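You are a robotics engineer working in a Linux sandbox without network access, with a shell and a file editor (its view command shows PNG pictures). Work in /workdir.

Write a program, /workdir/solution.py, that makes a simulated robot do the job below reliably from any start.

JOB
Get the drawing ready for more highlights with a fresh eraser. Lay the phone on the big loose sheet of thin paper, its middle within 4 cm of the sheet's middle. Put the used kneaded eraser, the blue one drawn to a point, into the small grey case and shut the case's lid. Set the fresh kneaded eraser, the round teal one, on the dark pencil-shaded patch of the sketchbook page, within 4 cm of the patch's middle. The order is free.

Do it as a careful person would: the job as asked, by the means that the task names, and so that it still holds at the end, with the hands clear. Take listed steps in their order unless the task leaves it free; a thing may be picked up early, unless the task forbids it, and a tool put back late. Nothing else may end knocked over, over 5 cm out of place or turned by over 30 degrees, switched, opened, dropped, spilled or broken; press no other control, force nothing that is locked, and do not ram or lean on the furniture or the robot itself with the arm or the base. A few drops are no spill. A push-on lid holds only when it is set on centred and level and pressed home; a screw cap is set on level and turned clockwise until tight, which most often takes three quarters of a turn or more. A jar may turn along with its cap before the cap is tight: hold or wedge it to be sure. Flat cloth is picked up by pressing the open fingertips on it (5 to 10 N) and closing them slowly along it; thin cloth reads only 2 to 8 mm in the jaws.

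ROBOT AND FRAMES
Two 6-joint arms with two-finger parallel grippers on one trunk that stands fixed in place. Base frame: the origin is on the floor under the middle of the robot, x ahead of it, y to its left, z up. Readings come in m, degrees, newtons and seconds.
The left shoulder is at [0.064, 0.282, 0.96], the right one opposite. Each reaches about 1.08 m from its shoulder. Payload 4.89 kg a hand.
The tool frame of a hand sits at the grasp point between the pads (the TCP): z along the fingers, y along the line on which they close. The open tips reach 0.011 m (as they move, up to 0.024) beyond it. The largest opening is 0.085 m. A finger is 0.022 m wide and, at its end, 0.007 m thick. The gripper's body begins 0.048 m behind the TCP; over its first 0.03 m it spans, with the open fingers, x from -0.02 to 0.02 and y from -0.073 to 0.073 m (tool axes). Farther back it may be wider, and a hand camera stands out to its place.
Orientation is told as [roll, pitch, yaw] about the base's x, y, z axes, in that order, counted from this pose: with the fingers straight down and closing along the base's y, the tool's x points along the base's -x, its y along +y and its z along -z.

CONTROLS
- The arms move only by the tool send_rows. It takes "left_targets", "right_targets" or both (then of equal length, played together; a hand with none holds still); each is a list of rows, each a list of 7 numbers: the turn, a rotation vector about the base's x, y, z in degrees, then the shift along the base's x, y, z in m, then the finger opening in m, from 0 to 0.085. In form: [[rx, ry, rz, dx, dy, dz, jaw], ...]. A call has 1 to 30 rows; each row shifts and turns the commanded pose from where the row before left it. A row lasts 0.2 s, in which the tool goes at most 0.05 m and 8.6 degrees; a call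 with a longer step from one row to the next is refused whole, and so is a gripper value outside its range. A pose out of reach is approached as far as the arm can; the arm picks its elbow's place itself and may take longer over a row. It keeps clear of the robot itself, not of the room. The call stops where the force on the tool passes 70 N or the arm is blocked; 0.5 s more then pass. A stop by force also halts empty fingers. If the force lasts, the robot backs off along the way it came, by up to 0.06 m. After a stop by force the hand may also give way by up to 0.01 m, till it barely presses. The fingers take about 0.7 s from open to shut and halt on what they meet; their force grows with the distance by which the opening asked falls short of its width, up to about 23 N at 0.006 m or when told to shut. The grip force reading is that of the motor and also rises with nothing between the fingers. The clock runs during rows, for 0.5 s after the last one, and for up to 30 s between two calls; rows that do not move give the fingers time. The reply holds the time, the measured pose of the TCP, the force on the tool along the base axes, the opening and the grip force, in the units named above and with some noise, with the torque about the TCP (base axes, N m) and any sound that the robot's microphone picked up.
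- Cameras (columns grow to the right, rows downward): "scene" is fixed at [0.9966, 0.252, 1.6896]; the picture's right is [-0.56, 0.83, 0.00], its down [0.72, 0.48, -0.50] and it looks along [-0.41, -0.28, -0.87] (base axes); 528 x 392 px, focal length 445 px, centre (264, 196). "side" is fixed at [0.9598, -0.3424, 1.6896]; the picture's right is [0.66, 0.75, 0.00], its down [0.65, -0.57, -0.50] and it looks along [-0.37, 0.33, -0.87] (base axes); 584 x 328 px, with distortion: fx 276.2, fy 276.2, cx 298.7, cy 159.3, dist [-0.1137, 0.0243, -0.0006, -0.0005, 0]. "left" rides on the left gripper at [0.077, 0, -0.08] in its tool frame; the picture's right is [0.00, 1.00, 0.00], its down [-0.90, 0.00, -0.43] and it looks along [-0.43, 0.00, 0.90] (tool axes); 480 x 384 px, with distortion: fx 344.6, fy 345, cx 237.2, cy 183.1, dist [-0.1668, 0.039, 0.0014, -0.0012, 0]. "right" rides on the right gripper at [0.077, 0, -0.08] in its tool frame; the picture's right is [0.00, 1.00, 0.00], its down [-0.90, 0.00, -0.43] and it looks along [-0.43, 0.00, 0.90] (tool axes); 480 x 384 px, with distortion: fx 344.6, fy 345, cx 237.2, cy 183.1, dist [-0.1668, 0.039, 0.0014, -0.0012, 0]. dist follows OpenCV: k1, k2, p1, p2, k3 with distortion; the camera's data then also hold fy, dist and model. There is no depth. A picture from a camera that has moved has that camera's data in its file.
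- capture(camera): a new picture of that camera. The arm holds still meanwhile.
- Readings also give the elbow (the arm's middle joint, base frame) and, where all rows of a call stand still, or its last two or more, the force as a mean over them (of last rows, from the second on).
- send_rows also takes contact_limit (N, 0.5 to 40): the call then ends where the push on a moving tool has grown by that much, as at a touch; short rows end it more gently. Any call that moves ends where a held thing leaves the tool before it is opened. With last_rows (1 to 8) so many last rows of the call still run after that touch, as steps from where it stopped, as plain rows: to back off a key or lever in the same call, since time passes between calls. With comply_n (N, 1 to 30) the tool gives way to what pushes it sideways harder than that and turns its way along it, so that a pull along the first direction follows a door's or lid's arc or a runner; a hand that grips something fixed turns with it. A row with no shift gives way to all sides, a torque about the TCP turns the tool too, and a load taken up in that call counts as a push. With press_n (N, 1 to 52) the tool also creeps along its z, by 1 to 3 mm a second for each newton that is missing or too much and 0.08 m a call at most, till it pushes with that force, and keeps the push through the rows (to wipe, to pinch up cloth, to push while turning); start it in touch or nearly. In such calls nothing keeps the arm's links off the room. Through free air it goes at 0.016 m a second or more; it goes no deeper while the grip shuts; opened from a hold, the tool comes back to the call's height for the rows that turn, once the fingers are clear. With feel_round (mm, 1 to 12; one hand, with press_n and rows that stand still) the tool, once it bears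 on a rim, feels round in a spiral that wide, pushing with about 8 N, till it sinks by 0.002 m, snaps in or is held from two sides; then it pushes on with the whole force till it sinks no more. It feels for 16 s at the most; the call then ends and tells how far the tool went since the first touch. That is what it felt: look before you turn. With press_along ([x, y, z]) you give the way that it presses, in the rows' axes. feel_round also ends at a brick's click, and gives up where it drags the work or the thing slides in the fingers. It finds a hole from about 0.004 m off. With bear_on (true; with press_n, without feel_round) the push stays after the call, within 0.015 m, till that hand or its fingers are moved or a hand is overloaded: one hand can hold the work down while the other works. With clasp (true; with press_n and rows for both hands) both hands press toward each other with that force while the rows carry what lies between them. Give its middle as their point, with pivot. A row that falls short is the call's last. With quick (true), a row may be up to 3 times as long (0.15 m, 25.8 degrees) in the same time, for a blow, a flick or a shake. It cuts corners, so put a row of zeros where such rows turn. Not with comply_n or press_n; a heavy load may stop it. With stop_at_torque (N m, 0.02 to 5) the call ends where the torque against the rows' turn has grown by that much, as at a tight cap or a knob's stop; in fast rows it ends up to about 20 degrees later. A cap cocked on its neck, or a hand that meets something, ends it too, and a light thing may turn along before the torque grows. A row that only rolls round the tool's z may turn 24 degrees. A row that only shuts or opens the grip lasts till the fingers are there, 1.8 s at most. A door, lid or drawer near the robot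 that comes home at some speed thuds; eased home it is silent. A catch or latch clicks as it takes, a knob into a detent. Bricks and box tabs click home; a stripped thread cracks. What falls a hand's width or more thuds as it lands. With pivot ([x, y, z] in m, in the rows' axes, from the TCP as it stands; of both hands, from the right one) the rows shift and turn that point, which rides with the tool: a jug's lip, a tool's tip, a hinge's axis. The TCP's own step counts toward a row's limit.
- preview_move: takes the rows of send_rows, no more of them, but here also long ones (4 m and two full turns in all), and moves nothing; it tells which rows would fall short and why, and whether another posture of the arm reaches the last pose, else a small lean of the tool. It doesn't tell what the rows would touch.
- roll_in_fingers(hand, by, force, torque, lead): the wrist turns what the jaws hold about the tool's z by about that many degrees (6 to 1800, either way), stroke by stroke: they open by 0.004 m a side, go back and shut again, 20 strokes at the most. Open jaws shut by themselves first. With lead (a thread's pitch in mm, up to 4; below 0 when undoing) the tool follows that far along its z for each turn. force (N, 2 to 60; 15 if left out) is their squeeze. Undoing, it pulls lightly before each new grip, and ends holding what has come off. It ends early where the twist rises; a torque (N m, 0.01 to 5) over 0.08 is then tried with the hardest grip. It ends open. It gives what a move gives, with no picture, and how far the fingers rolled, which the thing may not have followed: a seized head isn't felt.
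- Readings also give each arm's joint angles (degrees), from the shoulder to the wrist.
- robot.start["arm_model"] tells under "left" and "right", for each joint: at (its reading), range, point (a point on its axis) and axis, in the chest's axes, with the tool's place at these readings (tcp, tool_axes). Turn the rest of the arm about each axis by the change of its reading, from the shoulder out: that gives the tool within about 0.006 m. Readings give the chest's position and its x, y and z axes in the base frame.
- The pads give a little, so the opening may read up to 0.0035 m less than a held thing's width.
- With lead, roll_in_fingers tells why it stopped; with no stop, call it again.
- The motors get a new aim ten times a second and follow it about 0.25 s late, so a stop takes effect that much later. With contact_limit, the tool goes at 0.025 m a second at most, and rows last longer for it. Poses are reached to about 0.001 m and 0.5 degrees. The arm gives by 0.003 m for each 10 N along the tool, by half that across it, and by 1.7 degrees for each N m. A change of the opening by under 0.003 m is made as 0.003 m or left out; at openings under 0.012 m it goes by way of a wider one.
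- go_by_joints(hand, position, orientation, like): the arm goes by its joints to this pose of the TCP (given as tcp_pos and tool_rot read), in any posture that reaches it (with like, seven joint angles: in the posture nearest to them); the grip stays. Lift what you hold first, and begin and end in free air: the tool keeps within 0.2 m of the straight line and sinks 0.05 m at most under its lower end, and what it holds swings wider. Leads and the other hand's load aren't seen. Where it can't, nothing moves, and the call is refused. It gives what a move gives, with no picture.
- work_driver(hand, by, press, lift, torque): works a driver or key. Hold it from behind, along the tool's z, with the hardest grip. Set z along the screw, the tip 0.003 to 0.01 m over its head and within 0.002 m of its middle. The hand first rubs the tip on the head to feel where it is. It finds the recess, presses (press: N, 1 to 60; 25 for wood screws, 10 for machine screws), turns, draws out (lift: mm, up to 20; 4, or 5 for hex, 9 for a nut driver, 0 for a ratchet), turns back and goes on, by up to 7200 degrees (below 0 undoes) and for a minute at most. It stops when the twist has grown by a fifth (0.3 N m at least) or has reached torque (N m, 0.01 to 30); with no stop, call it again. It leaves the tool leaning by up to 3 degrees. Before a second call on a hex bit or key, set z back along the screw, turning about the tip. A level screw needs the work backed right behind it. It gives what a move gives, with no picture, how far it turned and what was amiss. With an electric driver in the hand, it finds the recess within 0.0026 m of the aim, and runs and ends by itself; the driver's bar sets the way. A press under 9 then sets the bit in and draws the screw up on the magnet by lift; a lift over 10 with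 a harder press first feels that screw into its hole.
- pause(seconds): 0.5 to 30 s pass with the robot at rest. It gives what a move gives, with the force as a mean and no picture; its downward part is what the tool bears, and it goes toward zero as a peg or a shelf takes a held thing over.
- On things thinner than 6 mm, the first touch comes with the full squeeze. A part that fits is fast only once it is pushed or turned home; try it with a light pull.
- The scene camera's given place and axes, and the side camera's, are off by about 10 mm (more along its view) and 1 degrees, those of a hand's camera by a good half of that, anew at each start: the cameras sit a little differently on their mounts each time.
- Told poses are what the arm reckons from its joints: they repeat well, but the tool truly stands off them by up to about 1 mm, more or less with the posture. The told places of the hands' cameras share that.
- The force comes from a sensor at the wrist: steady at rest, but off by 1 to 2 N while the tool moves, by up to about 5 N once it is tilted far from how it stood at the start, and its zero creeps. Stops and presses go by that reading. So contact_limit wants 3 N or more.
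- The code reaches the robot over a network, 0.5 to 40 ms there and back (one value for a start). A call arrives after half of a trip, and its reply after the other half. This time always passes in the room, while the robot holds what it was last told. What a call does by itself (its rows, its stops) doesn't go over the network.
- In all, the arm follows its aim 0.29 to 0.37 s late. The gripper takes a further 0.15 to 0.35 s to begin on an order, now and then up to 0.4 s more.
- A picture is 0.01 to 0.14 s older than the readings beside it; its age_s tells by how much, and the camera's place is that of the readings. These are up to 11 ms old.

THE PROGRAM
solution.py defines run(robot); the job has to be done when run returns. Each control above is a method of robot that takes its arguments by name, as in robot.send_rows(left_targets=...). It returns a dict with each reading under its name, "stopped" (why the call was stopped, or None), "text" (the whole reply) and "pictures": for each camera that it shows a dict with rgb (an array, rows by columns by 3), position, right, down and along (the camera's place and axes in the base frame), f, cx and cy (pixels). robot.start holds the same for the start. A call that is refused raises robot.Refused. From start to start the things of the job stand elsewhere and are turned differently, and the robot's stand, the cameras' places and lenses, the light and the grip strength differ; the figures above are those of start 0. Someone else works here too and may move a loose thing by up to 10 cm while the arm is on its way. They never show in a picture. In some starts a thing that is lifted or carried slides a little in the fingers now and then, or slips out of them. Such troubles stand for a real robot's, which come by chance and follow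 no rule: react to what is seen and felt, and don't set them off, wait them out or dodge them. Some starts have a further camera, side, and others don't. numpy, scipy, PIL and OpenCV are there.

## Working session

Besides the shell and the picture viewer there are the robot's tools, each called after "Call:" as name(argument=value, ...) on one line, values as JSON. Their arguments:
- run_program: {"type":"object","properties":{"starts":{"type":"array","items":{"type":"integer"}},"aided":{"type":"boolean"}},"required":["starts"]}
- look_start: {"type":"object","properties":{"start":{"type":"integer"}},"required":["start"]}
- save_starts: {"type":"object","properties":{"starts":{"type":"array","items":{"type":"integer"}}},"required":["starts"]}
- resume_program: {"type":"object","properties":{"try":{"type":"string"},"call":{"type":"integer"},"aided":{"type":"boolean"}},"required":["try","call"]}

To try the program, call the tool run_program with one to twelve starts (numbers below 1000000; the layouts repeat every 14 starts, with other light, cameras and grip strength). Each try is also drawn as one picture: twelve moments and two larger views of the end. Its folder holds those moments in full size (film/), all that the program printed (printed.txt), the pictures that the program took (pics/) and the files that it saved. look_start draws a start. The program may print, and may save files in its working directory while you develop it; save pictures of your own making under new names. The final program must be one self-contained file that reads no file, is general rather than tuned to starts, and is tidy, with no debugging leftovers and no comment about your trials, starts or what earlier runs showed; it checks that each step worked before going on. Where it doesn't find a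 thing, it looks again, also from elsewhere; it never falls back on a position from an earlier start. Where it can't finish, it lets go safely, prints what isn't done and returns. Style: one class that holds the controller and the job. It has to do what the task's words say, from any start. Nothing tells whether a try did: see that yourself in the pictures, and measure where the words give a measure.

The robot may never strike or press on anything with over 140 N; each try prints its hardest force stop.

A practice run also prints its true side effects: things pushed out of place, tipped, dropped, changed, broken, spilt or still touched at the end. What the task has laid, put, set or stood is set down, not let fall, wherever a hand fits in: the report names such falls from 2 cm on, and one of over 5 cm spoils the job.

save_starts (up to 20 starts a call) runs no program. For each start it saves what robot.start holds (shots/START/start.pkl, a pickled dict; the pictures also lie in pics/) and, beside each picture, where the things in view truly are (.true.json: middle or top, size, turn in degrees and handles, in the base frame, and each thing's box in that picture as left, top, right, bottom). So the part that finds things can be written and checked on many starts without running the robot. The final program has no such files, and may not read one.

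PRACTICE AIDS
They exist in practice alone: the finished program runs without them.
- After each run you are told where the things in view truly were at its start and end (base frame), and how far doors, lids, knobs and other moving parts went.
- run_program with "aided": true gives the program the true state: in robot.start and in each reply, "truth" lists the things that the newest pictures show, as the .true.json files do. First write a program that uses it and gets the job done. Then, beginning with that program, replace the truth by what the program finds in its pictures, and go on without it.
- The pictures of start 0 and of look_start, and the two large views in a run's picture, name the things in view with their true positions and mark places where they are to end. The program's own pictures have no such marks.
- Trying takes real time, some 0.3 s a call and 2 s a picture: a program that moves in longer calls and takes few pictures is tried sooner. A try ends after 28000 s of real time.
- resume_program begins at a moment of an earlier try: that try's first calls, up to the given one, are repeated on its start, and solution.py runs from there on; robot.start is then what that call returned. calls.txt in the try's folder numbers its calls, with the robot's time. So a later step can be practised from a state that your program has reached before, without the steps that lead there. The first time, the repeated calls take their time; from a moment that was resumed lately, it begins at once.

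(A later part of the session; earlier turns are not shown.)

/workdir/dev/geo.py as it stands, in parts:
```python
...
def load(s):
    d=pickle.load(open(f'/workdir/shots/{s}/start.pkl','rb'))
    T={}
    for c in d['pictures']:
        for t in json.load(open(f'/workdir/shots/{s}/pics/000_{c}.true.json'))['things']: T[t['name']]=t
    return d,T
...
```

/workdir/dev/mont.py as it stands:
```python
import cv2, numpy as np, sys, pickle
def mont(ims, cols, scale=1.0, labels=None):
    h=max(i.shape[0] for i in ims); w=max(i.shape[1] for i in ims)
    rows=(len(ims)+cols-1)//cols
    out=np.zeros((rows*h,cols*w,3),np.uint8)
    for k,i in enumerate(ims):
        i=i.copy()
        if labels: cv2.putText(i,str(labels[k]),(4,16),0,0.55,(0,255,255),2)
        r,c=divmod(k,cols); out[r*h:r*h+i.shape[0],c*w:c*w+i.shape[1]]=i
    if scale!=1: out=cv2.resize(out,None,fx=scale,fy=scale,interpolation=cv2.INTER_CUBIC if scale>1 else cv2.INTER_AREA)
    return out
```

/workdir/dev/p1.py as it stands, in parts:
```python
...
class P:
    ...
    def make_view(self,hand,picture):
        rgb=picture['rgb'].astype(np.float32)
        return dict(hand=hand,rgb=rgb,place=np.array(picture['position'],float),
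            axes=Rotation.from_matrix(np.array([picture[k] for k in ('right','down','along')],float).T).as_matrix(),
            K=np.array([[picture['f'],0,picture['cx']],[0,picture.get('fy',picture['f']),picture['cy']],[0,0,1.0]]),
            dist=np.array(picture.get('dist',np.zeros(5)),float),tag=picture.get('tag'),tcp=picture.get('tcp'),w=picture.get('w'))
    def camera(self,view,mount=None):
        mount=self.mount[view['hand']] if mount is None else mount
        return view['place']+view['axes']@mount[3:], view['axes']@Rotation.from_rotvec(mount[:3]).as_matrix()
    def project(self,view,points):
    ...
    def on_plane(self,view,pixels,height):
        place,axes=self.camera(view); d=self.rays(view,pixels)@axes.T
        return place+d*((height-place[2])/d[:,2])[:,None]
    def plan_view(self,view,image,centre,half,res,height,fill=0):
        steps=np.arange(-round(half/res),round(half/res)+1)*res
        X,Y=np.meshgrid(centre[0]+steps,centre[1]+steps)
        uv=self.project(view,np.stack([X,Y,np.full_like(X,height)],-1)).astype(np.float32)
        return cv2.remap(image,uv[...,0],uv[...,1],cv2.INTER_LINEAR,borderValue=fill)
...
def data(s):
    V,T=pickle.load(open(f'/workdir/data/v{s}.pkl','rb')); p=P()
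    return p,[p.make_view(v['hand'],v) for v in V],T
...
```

View /workdir/dev/a.png

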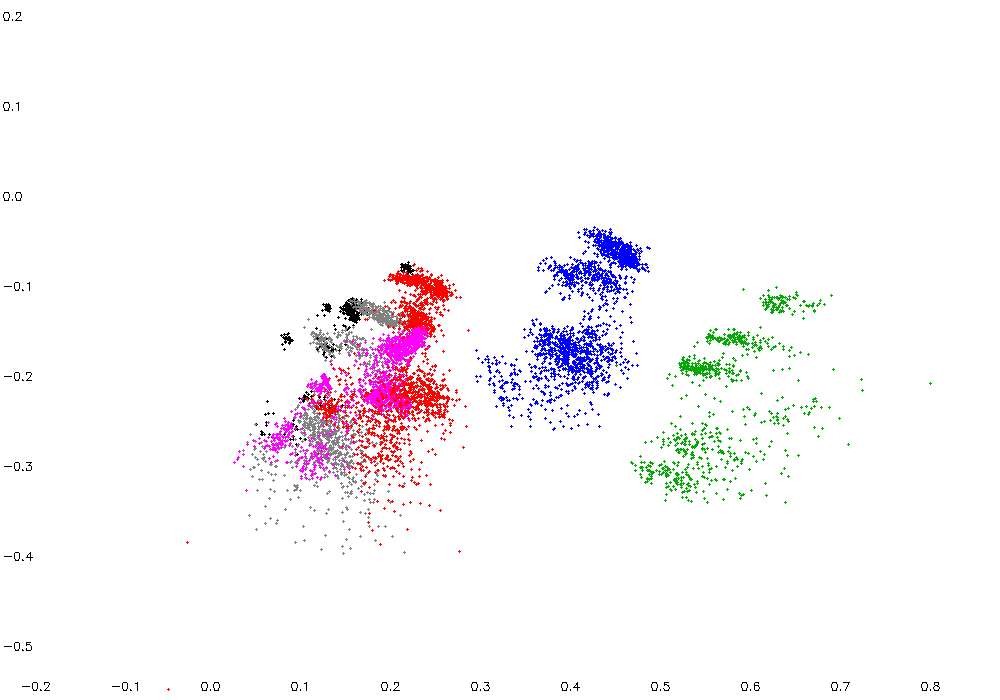

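```bash
cd /workdir/dev; cat > t_s.py <<'E'
from p1 import *
from mont import *
M=pickle.load(open('/workdir/data/mounts.pkl','rb'))
def rect(p,v,c,yaw,z,hx,hy,res,grid=0.02,g=0.6):
    a=np.radians(yaw); u=np.array([np.cos(a),np.sin(a),0]); w=np.array([-u[1],u[0],0])
    X,Y=np.meshgrid(np.arange(-hx,hx,res),np.arange(hy,-hy,-res))
    uv=p.project(v,np.array([c[0],c[1],z])+X[...,None]*u+Y[...,None]*w).astype(np.float32)
    o=cv2.remap(v['rgb'],uv[...,0],uv[...,1],cv2.INTER_CUBIC)[...,::-1]
    o=(255*(np.clip(o,0,255)/255.)**g).astype(np.uint8).copy()
    for x in np.arange(-0.2,0.2,grid):
        for y in np.arange(-0.2,0.2,grid):
            cv2.circle(o,(int(round((x+hx)/res)),int(round((hy-y)/res))),3 if abs(x)+abs(y)<1e-6 else 1,(0,0,255),-1)
    return o
p,V,T=data(24); p.mount=M[24]
g=lambda t,k:[v for v in V if v['tag']==t][k]
a=rect(p,g('sheet',0),(0.698,-0.222),-1,0.765,0.14,0.08,0.0004,g=1)
b=rect(p,g('phone',0),T['mobile phone']['centre'],-1,0.774,0.105,0.06,0.0003,0.01)
p,V,T=data(0); p.mount=M[0]
c=[rect(p,g('case',k),T['eraser case']['centre'],T['eraser case']['yaw'],0.786,0.0467,0.08,0.0004,0.01) for k in range(3)]
p,V,T=data(13); p.mount=M[13]
d=rect(p,g('pointed',0),T['pointed kneaded eraser']['centre'],107,0.772,0.035,0.04,0.0002,0.01)
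e=rect(p,g('round',1),T['round kneaded eraser']['centre'],0,0.769,0.035,0.04,0.0002,0.01)
cv2.imwrite('a.png',mont([a,b,np.hstack(c),np.hstack([d,e])],2))
v=g('round',1); print(v['rgb'][170:190,120:140].mean((0,1)),v['rgb'][170:190,120:140].std((0,1)), v['rgb'][60:80,120:140].mean((0,1)),v['rgb'][60:80,230:250].mean((0,1)))
E
python3 t_s.py
```

```text
[70.08  65.765 36.345] [48.901268 45.48555  28.647785] [84.505 17.32   3.705] [117.27 105.58  11.43]
```

View /workdir/dev/a.png

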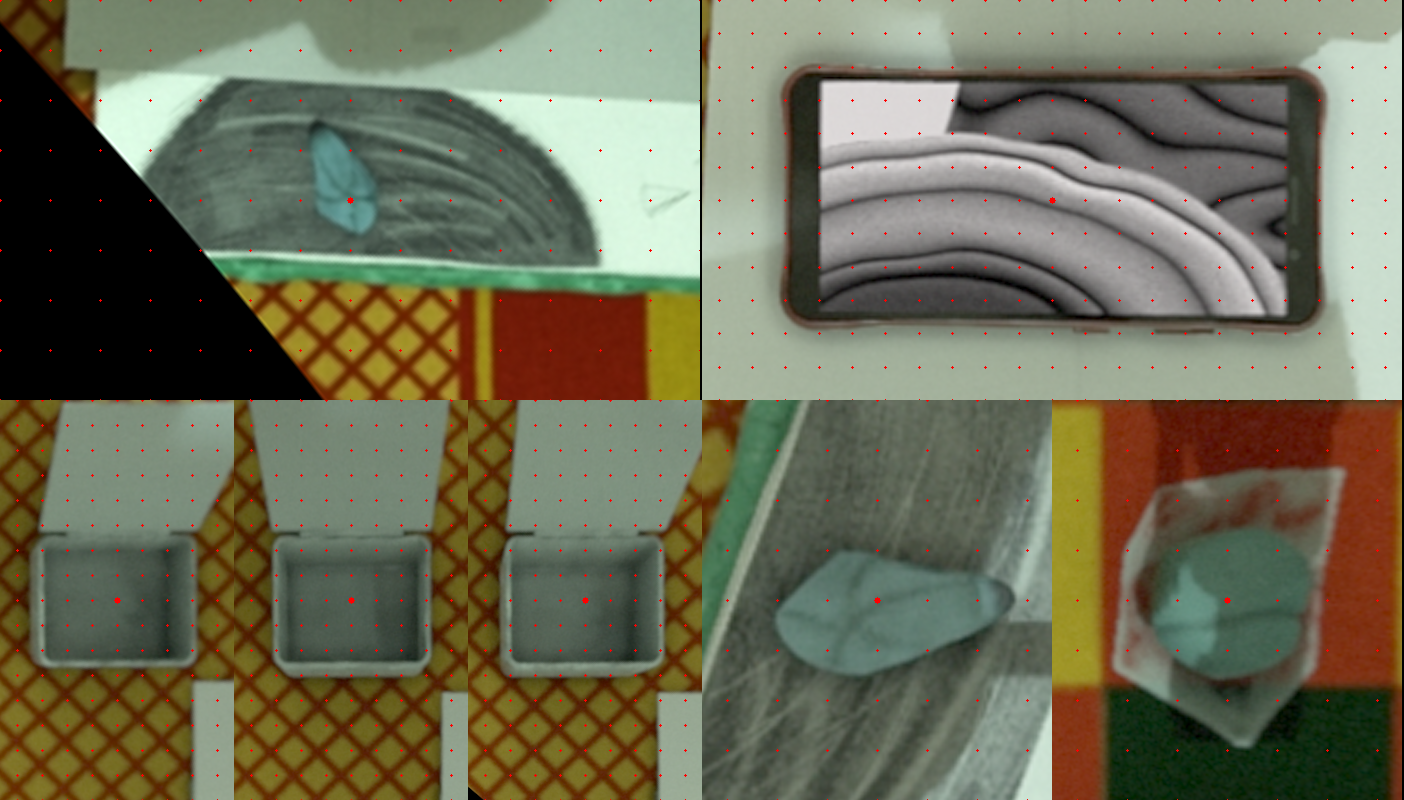

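```bash
cd /workdir/dev; cat > p2.py <<'E'
from p1 import *
PAPER=0.005
PHONE=(0.161,0.0775,0.012)
SHEET=(0.438,0.277)
CASE=(0.063,0.053,0.026)
HINGE=np.array([0.027,0.027]); LID=0.056
PATCH=np.array([(-0.096,-0.028),(0.099,-0.028),(0.095,-0.010),(0.085,0.008),(0.069,0.024),(0.051,0.035),(0.035,0.040),(-0.053,0.040),(-0.069,0.022),(-0.084,0.002)])
class Q(P):
    def __init__(self):
        P.__init__(self); self.white={'left':None,'right':None}
    @staticmethod
    def tip_reach(width):
        return 0.011+0.0575*(np.sqrt(1-(0.643-(0.085-width)/0.115)**2)-0.766)
    @staticmethod
    def turn(yaw):
        return Rotation.from_euler('z',yaw,degrees=True).as_matrix()
    def balance(self,hand,views):
        rgb=np.vstack([cv2.blur(v['rgb'],(5,5))[::4,::4].reshape(-1,3) for v in views if v['hand']==hand])
        grey=rgb[(rgb.min(1)>0.62*rgb.max(1))&(rgb.max(1)>60)&(rgb.max(1)<245)]
        grey=grey[grey[:,1]>=np.percentile(grey[:,1],65)]
        self.white[hand]=np.median(grey/grey[:,1:2],0)*np.median(grey[:,1])
    def layers(self,view):
        if 'light' not in view:
            white=self.white[view['hand']]
            rgb=(cv2.GaussianBlur(view['rgb'],(0,0),0.8)+2)/white.astype(np.float32)
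            view['colour']=rgb
            view['light']=np.log(rgb.max(2)+0.04)
            view['cloth']=np.clip((0.76-rgb[...,2]/rgb[...,:2].max(2))/0.2,0,1)
            free=np.ones(rgb.shape[:2],np.uint8); free[[0,1,-1,-2]]=0; free[:,[0,1,-1,-2]]=0
            tcp,R=view['tcp']; y=view['w']/2; e=self.tip_reach(view['w'])
            for part in ([(0.012,y-0.001,e),(0.012,y+0.008,e),(0.009,y+0.015,e-0.005),(0.012,y-0.001,e-0.04),(0.012,y+0.015,e-0.04)],
                         [(0.02,y,e-0.038),(0.02,y+0.015,e-0.038),(0.015,y+0.033,e-0.047),(0.015,0.072,-0.055),(0.02,y*0.7,-0.045)]):
                for side in (-1,1):
                    pts=np.array([(s*a,side*b,c) for a,b,c in part for s in (-1,1)])
                    cv2.fillConvexPoly(free,cv2.convexHull(self.project(view,tcp+pts@R.T).round().astype(np.int32)),0)
            view['free']=cv2.erode(free,np.ones((5,5),np.uint8)).astype(np.float32)
        return view
    @staticmethod
    def slab(length,width,corner,heights):
        arc=np.radians([0,45,90])
        ring=[((length/2-corner)*sx+corner*np.cos(a+k*np.pi/2),(width/2-corner)*sy+corner*np.sin(a+k*np.pi/2))
              for k,(sx,sy) in enumerate(((1,1),(-1,1),(-1,-1),(1,-1))) for a in arc]
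        return np.array([(x,y,z) for z in heights for x,y in ring])
    def solids(self,name,pose):
        if name=='sheet': parts=[self.slab(*SHEET,0.001,[PAPER])]
        elif name=='patch': parts=[np.c_[PATCH,np.full(len(PATCH),PAPER)]]
        elif name=='phone': parts=[self.slab(*PHONE[:2],0.009,[PAPER+0.002,PAPER+0.010])]
        else:
            a=np.radians(pose[3]); along=np.array([-np.cos(a),np.sin(a)]); across=np.array([np.sin(a),np.cos(a)])
            lid=[(x,*(HINGE+s*along+t*across)) for x in (-0.032,0.032) for s in (0.001,LID) for t in (-0.001,0.001)]
            parts=[self.slab(*CASE[:2],0.005,[0.001,CASE[2]]),np.array(lid)]
        return [p@self.turn(pose[2]).T+[pose[0],pose[1],self.table] for p in parts]
    def evidence(self,name,light_in,light_out,cloth_in,cloth_out):
        step=light_out-light_in
        if name=='phone': return np.clip(step/0.9,0,1)
        if name=='patch': return np.clip(step/0.35,0,1)*(1-cloth_in)*(1-cloth_out)
        if name=='sheet': return np.maximum(cloth_out,np.clip(step/0.09,0,1))*(1-cloth_in)*(light_in>-0.9)
        return np.maximum(cloth_out,0.6*np.clip(abs(step)/0.3,0,1))*(1-cloth_in)*(light_in>-1.9)
    def sweep(self,name,views,centre,half,count=3):
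        res=0.002 if name=='case' else 0.003
        gap={'sheet':2.0,'patch':1.7,'phone':1.3,'case':1.5}[name]
        solids=self.solids(name,(0,0,0,120)); marks=[]
        rings=[solids[0][:12],solids[0][12:],solids[1][[6,2]]] if name=='case' else [solids[0][-12:]]
        for ring in rings:
            pitch={'sheet':0.03,'case':0.011}.get(name,0.014)
            for a,b in zip(ring,np.roll(ring,-1,0) if len(ring)>2 else ring[1:]):
                n=round(np.linalg.norm(b-a)/pitch)
                marks+=[(*(a+(b-a)*(k+0.5)/n),np.degrees(np.arctan2(a[0]-b[0],b[1]-a[1]))) for k in range(n)]
        marks=np.array(marks)
        pad=int(np.hypot(marks[:,0],marks[:,1]).max()/res)+2; n=round(half/res); size=2*(n+pad)+1
        maps={}
        for z in set(marks[:,2]):
            total=np.zeros((16,size,size),np.float32); seen=np.zeros_like(total)
            for v in views:
                self.layers(v)
                m=self.plan_view(v,np.dstack([v['light'],v['cloth'],v['free']]),centre,(n+pad)*res,res,z)
                m=cv2.GaussianBlur(m,(0,0),0.6)
                shifted=[cv2.warpAffine(m,np.array([[1,0,-gap*np.cos(a)],[0,1,-gap*np.sin(a)]]),(size,size)) for a in np.arange(16)*np.pi/8]
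                for k in range(16):
                    o,i=shifted[k],shifted[k-8]; ok=np.minimum(o[...,2],i[...,2])>0.98
                    total[k]+=ok*self.evidence(name,i[...,0],o[...,0],i[...,1],o[...,1]); seen[k]+=ok
            maps[z]=(total+0.003)/(seen+0.01)
        yaws={'sheet':np.arange(0,180,1.5),'phone':np.arange(0,180,4),'patch':np.arange(0,360,4),'case':np.arange(0,360,7.5)}[name]
        scores=np.zeros((len(yaws),2*n+1,2*n+1),np.float32)
        for score,yaw in zip(scores,yaws):
            spots=np.round(marks[:,:3]@self.turn(yaw).T/res).astype(int)+pad
            for (c,r,_),(_,_,z,normal) in zip(spots,marks):
                score+=maps[z][round((normal+yaw)/22.5)%16,r:r+2*n+1,c:c+2*n+1]
        found=[]
        for _ in range(count):
            k,r,c=np.unravel_index(scores.argmax(),scores.shape)
            found.append(np.array([centre[0]+(c-n)*res,centre[1]+(r-n)*res,yaws[k]]+[120.0]*(name=='case')))
            self.dbg=scores[k,r,c]/len(marks)
            scores[np.arange(k-4,k+5)%len(yaws),max(r-7,0):r+8,max(c-7,0):c+8]=0
        return found
    def silhouette(self,name,pose,view):
        solids=self.solids(name,pose); flat=[self.project(view,s).astype(np.float32) for s in solids]
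        hulls=[cv2.convexHull(f,returnPoints=False).ravel() for f in flat]
        spans=[]; start=0; pitch=0.008 if name in ('sheet','patch') else 0.003
        for k,(solid,hull) in enumerate(zip(solids,hulls)):
            for a,b in zip(hull,np.roll(hull,-1)):
                n=int(np.linalg.norm(solid[a]-solid[b])/pitch)
                spans+=[(k,start+a,start+b,(i+0.5)/n) for i in range(n)]
            start+=len(solid)
        part,a,b,t=np.array(spans).T; a=a.astype(int); b=b.astype(int); t=t[:,None]
        corners=np.vstack(solids); points=corners[a]*(1-t)+corners[b]*t
        pixels=self.project(view,points); tangent=self.project(view,points+0.01*(corners[b]-corners[a]))-pixels
        normals=tangent[:,::-1]*[1,-1]/(np.linalg.norm(tangent,axis=1,keepdims=True)+1e-9)
        keep=np.ones(len(a),bool)
        for k,(f,hull) in enumerate(zip(flat,hulls) if len(solids)>1 else ()):
            keep&=[p==k or cv2.pointPolygonTest(f[hull],tuple(map(float,x)),True)<-2 for p,x in zip(part,pixels+2*normals)]
        return a[keep],b[keep],t[keep],pixels[keep],normals[keep]
    @staticmethod
    def sample(image,pixels):
        p=pixels.astype(np.float32)
        return cv2.remap(image,p[...,0],p[...,1],cv2.INTER_LINEAR,borderValue=0)
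    def refine(self,name,views,pose,reaches=(0.008,0.004,0.002)):
        pose=np.array(pose,float)
        for reach in reaches:
            edges=[]; rated=[]; total=0
            for v in views:
                self.layers(v)
                a,b,t,pixels,normals=self.silhouette(name,pose,v); total+=len(a)
                scale=v['K'][0,0]/np.linalg.norm(self.camera(v)[0]-[pose[0],pose[1],self.table])
                n=int(2*max(reach*scale,2))+5
                steps=np.arange(-n,n+1)*0.5
                lines=pixels[:,None]+steps[None,:,None]*normals[:,None]
                ok=self.sample(v['free'],lines).min(1)>0.98
                if ok.sum()<5: continue
                light,cloth,blue=(self.sample(i,lines[ok]) for i in (v['light'],v['cloth'],np.ascontiguousarray(v['colour'][...,1 if name in ('phone','patch') else 2])))
                fits=self.evidence(name,light[:,:-10],light[:,10:],cloth[:,:-10],cloth[:,10:])
                slope=abs(blue[:,7:-3]-blue[:,3:-7])*(0.05+fits)*np.exp(-0.7*(steps[5:-5]/steps[-6])**2)
                k=slope[:,1:-1].argmax(1)+1; rows=np.arange(len(k))
                raw=abs(blue[:,7:-3]-blue[:,3:-7]); l,m,r=(raw[rows,k+i] for i in (-1,0,1))
                shift=steps[k+5]+0.5*np.clip((r-l)/(2*np.maximum(2*m-l-r,1e-6)),-1,1)
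                edges.append((v,a[ok],b[ok],t[ok],pixels[ok]+shift[:,None]*normals[ok],normals[ok],fits[rows,k]))
            if not edges: return pose,0.0,0.0
            def gaps(x):
                corners=np.vstack(self.solids(name,x[:-1]))
                return np.concatenate([((self.project(v,corners[a]*(1-t)+corners[b]*t)-seen)*normals).sum(1) for v,a,b,t,seen,normals,_ in edges])+x[-1]
            weight=np.concatenate([e[-1] for e in edges]); loose=3.0 if name in ('sheet','patch') else 0.8
            spread=np.array([0.01,0.01,5,4][:len(pose)]+[0.3]); start=np.r_[pose,0]
            def misfit(x):
                g=gaps(x)/loose
                return np.r_[np.sign(g)*np.sqrt(weight*np.log1p(g*g)),(x-start)/spread]
            x=least_squares(misfit,start,x_scale=spread,max_nfev=25,xtol=1e-4,ftol=1e-4).x; pose=x[:-1]
        self.dbg_edges=edges; self.dbg_grow=x[-1]
        return pose,float(np.mean(weight*(abs(gaps(x))<2*loose))),len(weight)/total
    def locate(self,name,views,centre,half):
        fits=[self.refine(name,views,p) for p in self.sweep(name,views,centre,half)]
        self.dbg_all=[round(f[1],2) for f in fits]
        return max(fits,key=lambda f:f[1]*min(1,2*f[2]+0.4))
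def data2(s):
    V,T=pickle.load(open(f'/workdir/data/v{s}.pkl','rb')); p=Q(); p.mount=pickle.load(open('/workdir/data/mounts.pkl','rb'))[s]
    V=[p.make_view(v['hand'],v) for v in V]
    for h in ('left','right'): p.balance(h,[v for v in V if v['tag']=='survey'])
    return p,V,T
def truth(T,name):
    if name=='phone': t=T['mobile phone']; return np.array(t['centre'][:2]+[t['yaw']+90])
    if name=='case': t=T['eraser case']; return np.array(t['centre'][:2]+[t['yaw']])
    c=np.array(T['thin paper sheet']['own_corners'])[:,:2]; d=c[2]-c[1]; y=np.degrees(np.arctan2(d[1],d[0]))
    if name=='sheet': return np.r_[(c[0]+c[2])/2,y]
    t=T['sketchbook']; y=t['yaw']+91
    return np.r_[t['centre'][:2]+(Q.turn(y)@[-0.116,-0.121,0])[:2],y-3]
def err(pose,t,name):
    m=180 if name in('phone','sheet') else 360
    return f"d {(pose[0]-t[0])*1e3:5.1f} {(pose[1]-t[1])*1e3:5.1f} {(pose[2]-t[2]+m/2)%m-m/2:5.1f}"+(f" lid {pose[3]:.0f}" if len(pose)>3 else '')
if __name__=='__main__':
    for s in (0,6,9,13,21,24):
        p,V,T=data2(s); S=[v for v in V if v['tag']=='survey']
        print(s,{h:np.round(w) for h,w in p.white.items()})
        for name in ('sheet','patch','phone','case'):
            t=time.time(); pose,q,vis=p.locate(name,S,(0.6,0.0),0.42)
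            print('  ',name,err(pose,truth(T,name),name),'q',round(q,2),round(vis,2),p.dbg_all,round(time.time()-t,1),'s')
E
python3 p2.py
```

```text
0 {'left': array([175., 201., 175.], dtype=float32), 'right': array([176., 209., 183.], dtype=float32)}
   sheet d  -0.8   1.0  -0.1 q 0.88 0.37 [0.88, 0.53, 0.6] 0.7 s
   patch d   1.1   7.0  -1.1 q 0.99 0.42 [0.99, 0.64, 0.58] 0.3 s
   phone d   0.1   0.8  -0.1 q 0.82 0.41 [0.82, 0.49, 0.39] 0.2 s
   case d   0.2   1.8   0.5 lid 120 q 0.99 0.41 [0.99, 0.59, 0.58] 1.0 s
6 {'left': array([108., 131., 117.], dtype=float32), 'right': array([165., 197., 175.], dtype=float32)}
   sheet d  -0.9   0.3   0.1 q 0.8 0.42 [0.8, 0.58, 0.46] 0.5 s
   patch d   5.0  -3.0  -1.3 q 0.99 0.4 [0.99, 0.58, 0.61] 0.3 s
   phone d  -1.3  -0.5  -0.9 q 0.89 0.56 [0.89, 0.61, 0.51] 0.2 s
   case d  -0.6  -0.6   0.7 lid 124 q 0.95 0.2 [0.95, 0.48, 0.46] 1.1 s
9 {'left': array([123., 155., 143.], dtype=float32), 'right': array([130., 150., 127.], dtype=float32)}
   sheet d   0.5   0.2  -0.0 q 0.88 0.47 [0.88, 0.57, 0.78] 0.5 s
   patch d   1.8   5.2  -0.7 q 0.99 0.43 [0.99, 0.65, 0.59] 0.2 s
   phone d   0.3  -0.4  -0.3 q 0.92 0.54 [0.92, 0.48, 0.51] 0.3 s
   case d  -0.3   1.1   0.1 lid 122 q 0.93 0.23 [0.93, 0.43, 0.39] 0.9 s
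13 {'left': array([131., 152., 132.], dtype=float32), 'right': array([177., 208., 183.], dtype=float32)}
   sheet d   1.5   0.7   0.1 q 0.88 0.35 [0.88, 0.57, 0.62] 0.6 s
   patch d   3.2   5.4  -0.4 q 0.99 0.38 [0.99, 0.69, 0.59] 0.2 s
   phone d   1.2   0.3  -0.3 q 0.94 0.38 [0.94, 0.58, 0.52] 0.2 s
   case d   1.3  -0.6  -0.1 lid 123 q 1.0 0.26 [1.0, 0.41, 0.29] 1.1 s
21 {'left': array([155., 181., 158.], dtype=float32), 'right': array([151., 166., 142.], dtype=float32)}
   sheet d  -0.8  -0.1   0.2 q 0.88 0.41 [0.88, 0.61, 0.5] 0.6 s
   patch d   1.4   5.3  -0.6 q 0.99 0.39 [0.99, 0.49, 0.61] 0.2 s
   phone d  -1.5  -0.7  -0.5 q 0.91 0.52 [0.91, 0.36, 0.43] 0.2 s
   case d  46.1  56.0 -39.0 lid 122 q 0.95 0.5 [0.95, 0.58, 0.47] 1.0 s
24 {'left': array([155., 182., 164.], dtype=float32), 'right': array([164., 188., 167.], dtype=float32)}
   sheet d  -0.0   1.2  -0.0 q 0.88 0.4 [0.88, 0.56, 0.48] 0.5 s
   patch d   1.8   5.5  -0.6 q 0.99 0.38 [0.99, 0.63, 0.53] 0.2 s
   phone d  -0.2   0.6  -0.1 q 0.93 0.49 [0.93, 0.43, 0.53] 0.2 s
   case d   1.2  -0.4  -0.4 lid 123 q 1.0 0.27 [1.0, 0.4, 0.44] 1.1 s
```

```bash
cd /workdir/dev; cat > p3.py <<'E'
from p2 import *
from mont import *
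class Q3(Q):
    def key_side(self,view,pose):
        along=np.r_[np.linspace(0.009,0.015,4),np.linspace(0.033,0.047,8)]
        gapx=np.r_[np.linspace(0.020,0.028,4)]
        out=[]
        for sign in (1,-1):
            def dark(xs):
                pts=np.array([[(sign*x,-sign*y,PAPER+0.006) for y in np.linspace(0.036,0.044,33)] for x in xs])
                l=np.exp(self.sample(view['light'],self.project(view,pts@self.turn(pose[2]).T+[pose[0],pose[1],self.table])))
                return np.mean(1-l/l[:,-3:].mean(1,keepdims=True))*8
            out.append(dark(along)-dark(np.r_[gapx,0.0,0.003,0.052,0.055]))
        return out
    def pale(self,view,pose):
        out=[]
        for sign in (1,-1):
            pts=np.array([[(sign*x,sign*y,PAPER+0.012) for y in np.linspace(0.023,0.032,5)] for x in np.linspace(-0.064,-0.035,10)])
            out.append(np.mean(self.sample(view['light'],self.project(view,pts@self.turn(pose[2]).T+[pose[0],pose[1],self.table]))))
        return out
    def putty(self,view):
        self.layers(view)
        c=np.log(cv2.GaussianBlur(view['colour'],(0,0),0.6)); green=c[...,1]-c[...,0]; blue=c[...,2]-c[...,1]
        tint=green-0.35*blue
        mask=(tint>0.165)&(tint<0.62)&(green>0.13)&(blue>-0.12-0.35*np.minimum(tint,0.45))&(blue<0.2)&(c[...,1]>-2.0)
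        return cv2.morphologyEx(mask.astype(np.uint8),cv2.MORPH_OPEN,np.ones((3,3),np.uint8)),tint,blue
    def blobs(self,view,height):
        mask,tint,blue=self.putty(view); found=[]
        for contour in cv2.findContours(mask*(view['free']>0),cv2.RETR_EXTERNAL,cv2.CHAIN_APPROX_NONE)[0]:
            if len(contour)<16: continue
            inside=cv2.drawContours(np.zeros_like(mask),[contour],0,1,-1)>0
            outline=self.on_plane(view,contour[:,0],height)[:,:2]
            hull=cv2.convexHull((outline*1000).astype(np.float32)); m=cv2.moments(hull)
            if m['m00']<100: continue
            spread,axes=np.linalg.eigh(np.array([[m['mu20'],m['mu11']],[m['mu11'],m['mu02']]])/m['m00'])
            found.append(dict(centre=np.array([m['m10'],m['m01']])/m['m00']/1000,size=4*np.sqrt(spread[::-1])/1000,axis=axes[:,1],
                tint=float(np.median(tint[inside])),blue=float(np.median(blue[inside])),fill=cv2.contourArea(contour)/cv2.contourArea(cv2.convexHull(contour)),outline=hull[:,0]/1000,contour=contour,light=float(np.median(view['light'][inside]))))
        return found
def data3(s):
    p,V,T=data2(s); p.__class__=Q3; return p,V,T
if __name__=='__main__':
    ims=[];L=[]
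    for s in (0,6,9,13,21,24):
        p,V,T=data3(s); line=''
        for name in ('phone','case'):
            for v in [v for v in V if v['tag']==name]:
                t=truth(T,name); pose,q,vis=p.locate(name,[v],t[:2]+[0.03,0.02],0.12)
                line+=f"\n  {name} {err(pose,t,name)} q {q:.2f} vis {vis:.2f} {p.dbg_all}"
                if name=='phone':
                    if abs((pose[2]-t[2]+180)%360-180)>90: pose[2]+=180
                    line+=f" keys {np.round(p.key_side(v,pose),2)} pale {np.round(p.pale(v,pose),2)}"
        print(s,line)
E
python3 p3.py
```

```text
0 
  phone d   0.4   0.3   0.3 q 0.67 vis 1.00 [0.67, 0.44, 0.42] keys [ 0.06 -0.05] pale [ 0.06 -0.58]
  phone d   1.9   0.4   0.4 q 0.71 vis 1.00 [0.71, 0.43, 0.53] keys [ 0.23 -0.09] pale [ 0.13 -0.52]
  case d   0.4  -0.2  -0.2 lid 124 q 0.99 vis 1.00 [0.99, 0.41, 0.32]
  case d   0.3   0.2   0.3 lid 128 q 1.00 vis 1.00 [1.0, 0.38, 0.25]
  case d   0.1   0.5  -1.1 lid 128 q 0.90 vis 0.95 [0.9, 0.41, 0.3]
  case d   0.8   0.4   0.1 lid 126 q 0.83 vis 0.56 [0.83, 0.35, 0.35]
6 
  phone d  -0.9  -0.7  -0.5 q 0.76 vis 1.00 [0.76, 0.47, 0.47] keys [0.21 0.09] pale [-0.09 -0.68]
  phone d  -1.4  -3.3  -0.2 q 0.61 vis 1.00 [0.61, 0.41, 0.37] keys [0.29 0.12] pale [-0.09 -0.66]
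  case d  -0.2  -0.8   0.2 lid 122 q 0.96 vis 1.00 [0.96, 0.43, 0.48]
  case d  -0.2  -0.5   0.2 lid 122 q 0.91 vis 0.95 [0.91, 0.42, 0.31]
  case d  -0.2  -0.8   0.2 lid 121 q 1.00 vis 1.00 [1.0, 0.36, 0.27]
  case d  -0.5   0.2   0.4 lid 120 q 0.76 vis 0.80 [0.76, 0.43, 0.17]
9 
  phone d   0.2   0.4  -0.7 q 0.79 vis 1.00 [0.79, 0.49, 0.47] keys [0.23 0.02] pale [ 0.08 -0.54]
  phone d   1.5   0.9  -1.0 q 0.70 vis 1.00 [0.7, 0.52, 0.49] keys [ 0.06 -0.01] pale [ 0.07 -0.53]
  case d   0.7   0.6  -0.0 lid 122 q 0.99 vis 1.00 [0.99, 0.44, 0.27]
  case d   0.0   0.4   0.0 lid 121 q 0.98 vis 1.00 [0.98, 0.24, 0.31]
  case d   0.0   0.8   0.0 lid 121 q 0.78 vis 1.00 [0.78, 0.3, 0.23]
  case d  -0.2   0.8  -0.0 lid 120 q 0.65 vis 0.80 [0.65, 0.31, 0.18]
13 
  phone d   0.8   0.2  -0.1 q 0.76 vis 1.00 [0.76, 0.5, 0.49] keys [ 0.27 -0.1 ] pale [ 0.13 -0.43]
  phone d   2.8   0.3  -0.4 q 0.68 vis 1.00 [0.68, 0.5, 0.4] keys [0.37 0.07] pale [ 0.1  -0.44]
  case d   1.6   1.0  -0.6 lid 124 q 0.99 vis 1.00 [0.99, 0.4, 0.21]
  case d   1.3   0.9  -0.1 lid 125 q 0.99 vis 1.00 [0.99, 0.35, 0.28]
  case d   1.7   0.9  -1.5 lid 127 q 0.87 vis 0.93 [0.87, 0.4, 0.24]
  case d   3.1   2.3  -1.4 lid 123 q 0.63 vis 0.58 [0.37, 0.63, 0.18]
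21 
  phone d  -0.7  -1.1   0.0 q 0.74 vis 1.00 [0.74, 0.4, 0.36] keys [0.23 0.  ] pale [ 0.2  -0.41]
  phone d  -1.3  -1.4   0.5 q 0.58 vis 0.87 [0.58, 0.26, 0.34] keys [-0.01 -0.08] pale [ 0.22 -0.4 ]
  case d  46.8  56.6 -39.3 lid 122 q 0.95 vis 1.00 [0.95, 0.42, 0.32]
  case d  46.8  56.7 -39.4 lid 121 q 0.98 vis 1.00 [0.98, 0.33, 0.23]
  case d  46.9  56.5 -39.5 lid 121 q 0.84 vis 1.00 [0.84, 0.37, 0.32]
  case d   1.1  -1.8  -0.8 lid 119 q 0.98 vis 0.55 [0.98, 0.37, 0.13]
24 
  phone d   0.2  -0.0  -0.5 q 0.71 vis 1.00 [0.71, 0.44, 0.43] keys [0.13 0.02] pale [ 0.24 -0.38]
  phone d   1.5   0.2  -0.7 q 0.65 vis 1.00 [0.65, 0.51, 0.53] keys [ 0.43 -0.09] pale [ 0.05 -0.56]
  case d   0.7   0.7   0.2 lid 123 q 0.95 vis 1.00 [0.95, 0.4, 0.39]
  case d   0.6   0.4  -0.2 lid 122 q 0.99 vis 1.00 [0.99, 0.36, 0.21]
  case d   0.3   0.5   0.2 lid 122 q 0.87 vis 1.00 [0.87, 0.37, 0.35]
  case d   1.3   0.7   0.1 lid 122 q 0.60 vis 0.80 [0.6, 0.46, 0.37]
```

```bash
cd /workdir/dev; cat > t_b.py <<'E'
from p3 import *
ims=[];L=[]
for s in (0,6,9,13,21,24):
    p,V,T=data3(s); tp=np.array(T['pointed kneaded eraser']['centre'][:2]); tr=np.array(T['round kneaded eraser']['centre'][:2])
    rows={'P':[],'R':[],'x':[]}
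    for v in V:
        B=p.blobs(v,0.771)
        for b in B:
            k='P' if np.linalg.norm(b['centre']-tp)<0.02 else 'R' if np.linalg.norm(b['centre']-tr)<0.02 else 'x'
            rows[k].append([*(b['size']*1000),b['tint'],b['blue'],b['fill'],b['light'],*(1000*(b['centre']-(tp if k=='P' else tr if k=='R' else 0)))])
        if v['tag'] in('pointed','round') and s in (0,6,9):
            im=np.clip(v['rgb'][...,::-1]*1.5,0,255).astype(np.uint8).copy()
            for b in B: cv2.drawContours(im,[b['contour']],0,(0,0,255),1)
            ims.append(im[100:280,150:330]); L.append(s)
    np.set_printoptions(suppress=True,linewidth=200,precision=2)
    for k in 'PR': r=np.array(rows[k]); print(s,k,len(r),'min',r.min(0),'max',r.max(0))
    for r in rows['x']:
        if 15<r[0]<65 and r[1]>12: print('     x',np.array(r))
cv2.imwrite('a.png',mont(ims,6,1.3,L))
E
python3 t_b.py
```

```text
0 P 10 min [ 29.28   6.63   0.24  -0.04   0.79  -0.97  -8.88 -13.61] max [56.59 27.65  0.27  0.07  0.97 -0.2   4.9   9.16]
0 R 4 min [30.05 24.66  0.39 -0.15  0.86 -0.92 -0.89 -6.45] max [43.43 27.4   0.44 -0.05  0.98 -0.45  0.67  1.36]
     x [ 26.73  15.2    0.5   -0.2    1.    -1.15 601.1  150.68]
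     x [ 37.64  18.97   0.21  -0.11   0.71  -0.51 686.2  220.23]
6 P 13 min [ 24.04  11.62   0.24  -0.06   0.84  -1.32 -12.88 -10.97] max [44.13 25.18  0.27 -0.04  0.96 -0.92  0.93 -0.49]
6 R 4 min [30.14 24.58  0.41 -0.16  0.89 -0.86 -1.91 -4.74] max [38.97 27.24  0.46 -0.05  0.97 -0.34  0.09 -0.51]
     x [ 30.34  12.87   0.19  -0.09   0.94  -0.97 608.89 214.21]
     x [ 30.68  14.6    0.55  -0.2    0.93  -1.14 603.1  149.19]
     x [ 18.97  12.64   0.2   -0.03   0.93   0.07 700.84 188.8 ]
     x [ 58.62  22.1    0.25  -0.08   0.83  -0.32 669.76 201.63]
9 P 8 min [38.49 21.92  0.25 -0.04  0.92 -0.93 -0.5  -0.24] max [45.76 24.8   0.27  0.08  0.96 -0.28  2.13  5.04]
9 R 5 min [28.43  9.96  0.41 -0.15  0.88 -1.07 -1.17 -4.72] max [33.11 27.36  0.47 -0.04  0.99 -0.5   7.61 -0.03]
     x [ 22.98  20.54   0.57  -0.2    0.94  -1.26 595.92 232.61]
     x [ 27.36  19.23   0.56  -0.19   0.94  -1.29 605.69 206.49]
     x [ 61.59  22.97   0.27  -0.09   0.86  -0.77 673.01 256.26]
     x [ 62.86  20.85   0.22  -0.05   0.85  -0.31 601.84 239.47]
13 P 7 min [29.35 13.29  0.25 -0.04  0.92 -0.97 -1.22  0.46] max [45.76 24.08  0.27  0.07  0.97 -0.19  2.43 12.31]
13 R 5 min [29.67 15.13  0.38 -0.15  0.83 -0.92 -1.04 -7.65] max [43.27 27.27  0.43 -0.04  0.97 -0.46  1.61  5.25]
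     x [ 53.18  18.48   0.22  -0.09   0.94  -0.79 677.22 170.84]
     x [ 51.73  34.63   0.21  -0.05   0.78  -0.31 739.14 180.73]
     x [ 45.57  15.49   0.2   -0.08   0.85  -0.38 661.97 139.79]
     x [ 37.6   23.02   0.23  -0.08   0.8   -0.35 711.18 224.67]
     x [ 53.13  26.53   0.22  -0.05   0.86  -0.32 729.72 181.79]
     x [ 46.95  13.58   0.22  -0.07   0.92  -0.47 637.6  147.31]
21 P 8 min [19.2   7.69  0.24 -0.04  0.77 -0.84 -4.1  -3.23] max [49.6  35.29  0.27  0.07  0.96 -0.09  0.98 19.19]
21 R 5 min [30.04 23.98  0.4  -0.16  0.91 -1.   -4.01 -3.91] max [35.32 26.89  0.45 -0.05  0.98 -0.34 -0.33 -0.6 ]
     x [ 22.13  12.71   0.51  -0.21   0.96  -1.21 636.18 199.96]
     x [ 64.8   20.15   0.21  -0.06   0.76  -0.31 658.85 185.41]
     x [ 31.34  21.91   0.22  -0.05   0.83  -0.09 708.78 267.34]
     x [ 49.78  20.89   0.21  -0.04   0.92  -0.09 723.42 230.76]
24 P 7 min [41.31 15.24  0.25 -0.04  0.93 -0.9  -3.9  -0.03] max [46.77 24.58  0.27  0.07  0.96 -0.15  1.44  3.77]
24 R 6 min [ 20.51   9.2    0.23  -0.17   0.74  -1.15  -1.41 -19.56] max [40.67 27.3   0.44 -0.05  0.97 -0.49  2.46  3.01]
     x [ 22.    12.77   0.51  -0.2    0.98  -1.18 637.57 199.21]
     x [ 64.87  19.81   0.21  -0.06   0.8   -0.32 658.94 186.47]
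     x [ 32.37  20.69   0.22  -0.05   0.86  -0.22 712.69 271.36]
     x [ 46.48  17.89   0.21  -0.03   0.86  -0.17 723.8  240.02]
     x [ 33.21  17.75   0.5   -0.19   0.97  -1.08 651.99 205.36]
     x [ 38.21  18.04   0.5   -0.2    0.98  -1.08 658.48 212.3 ]
```

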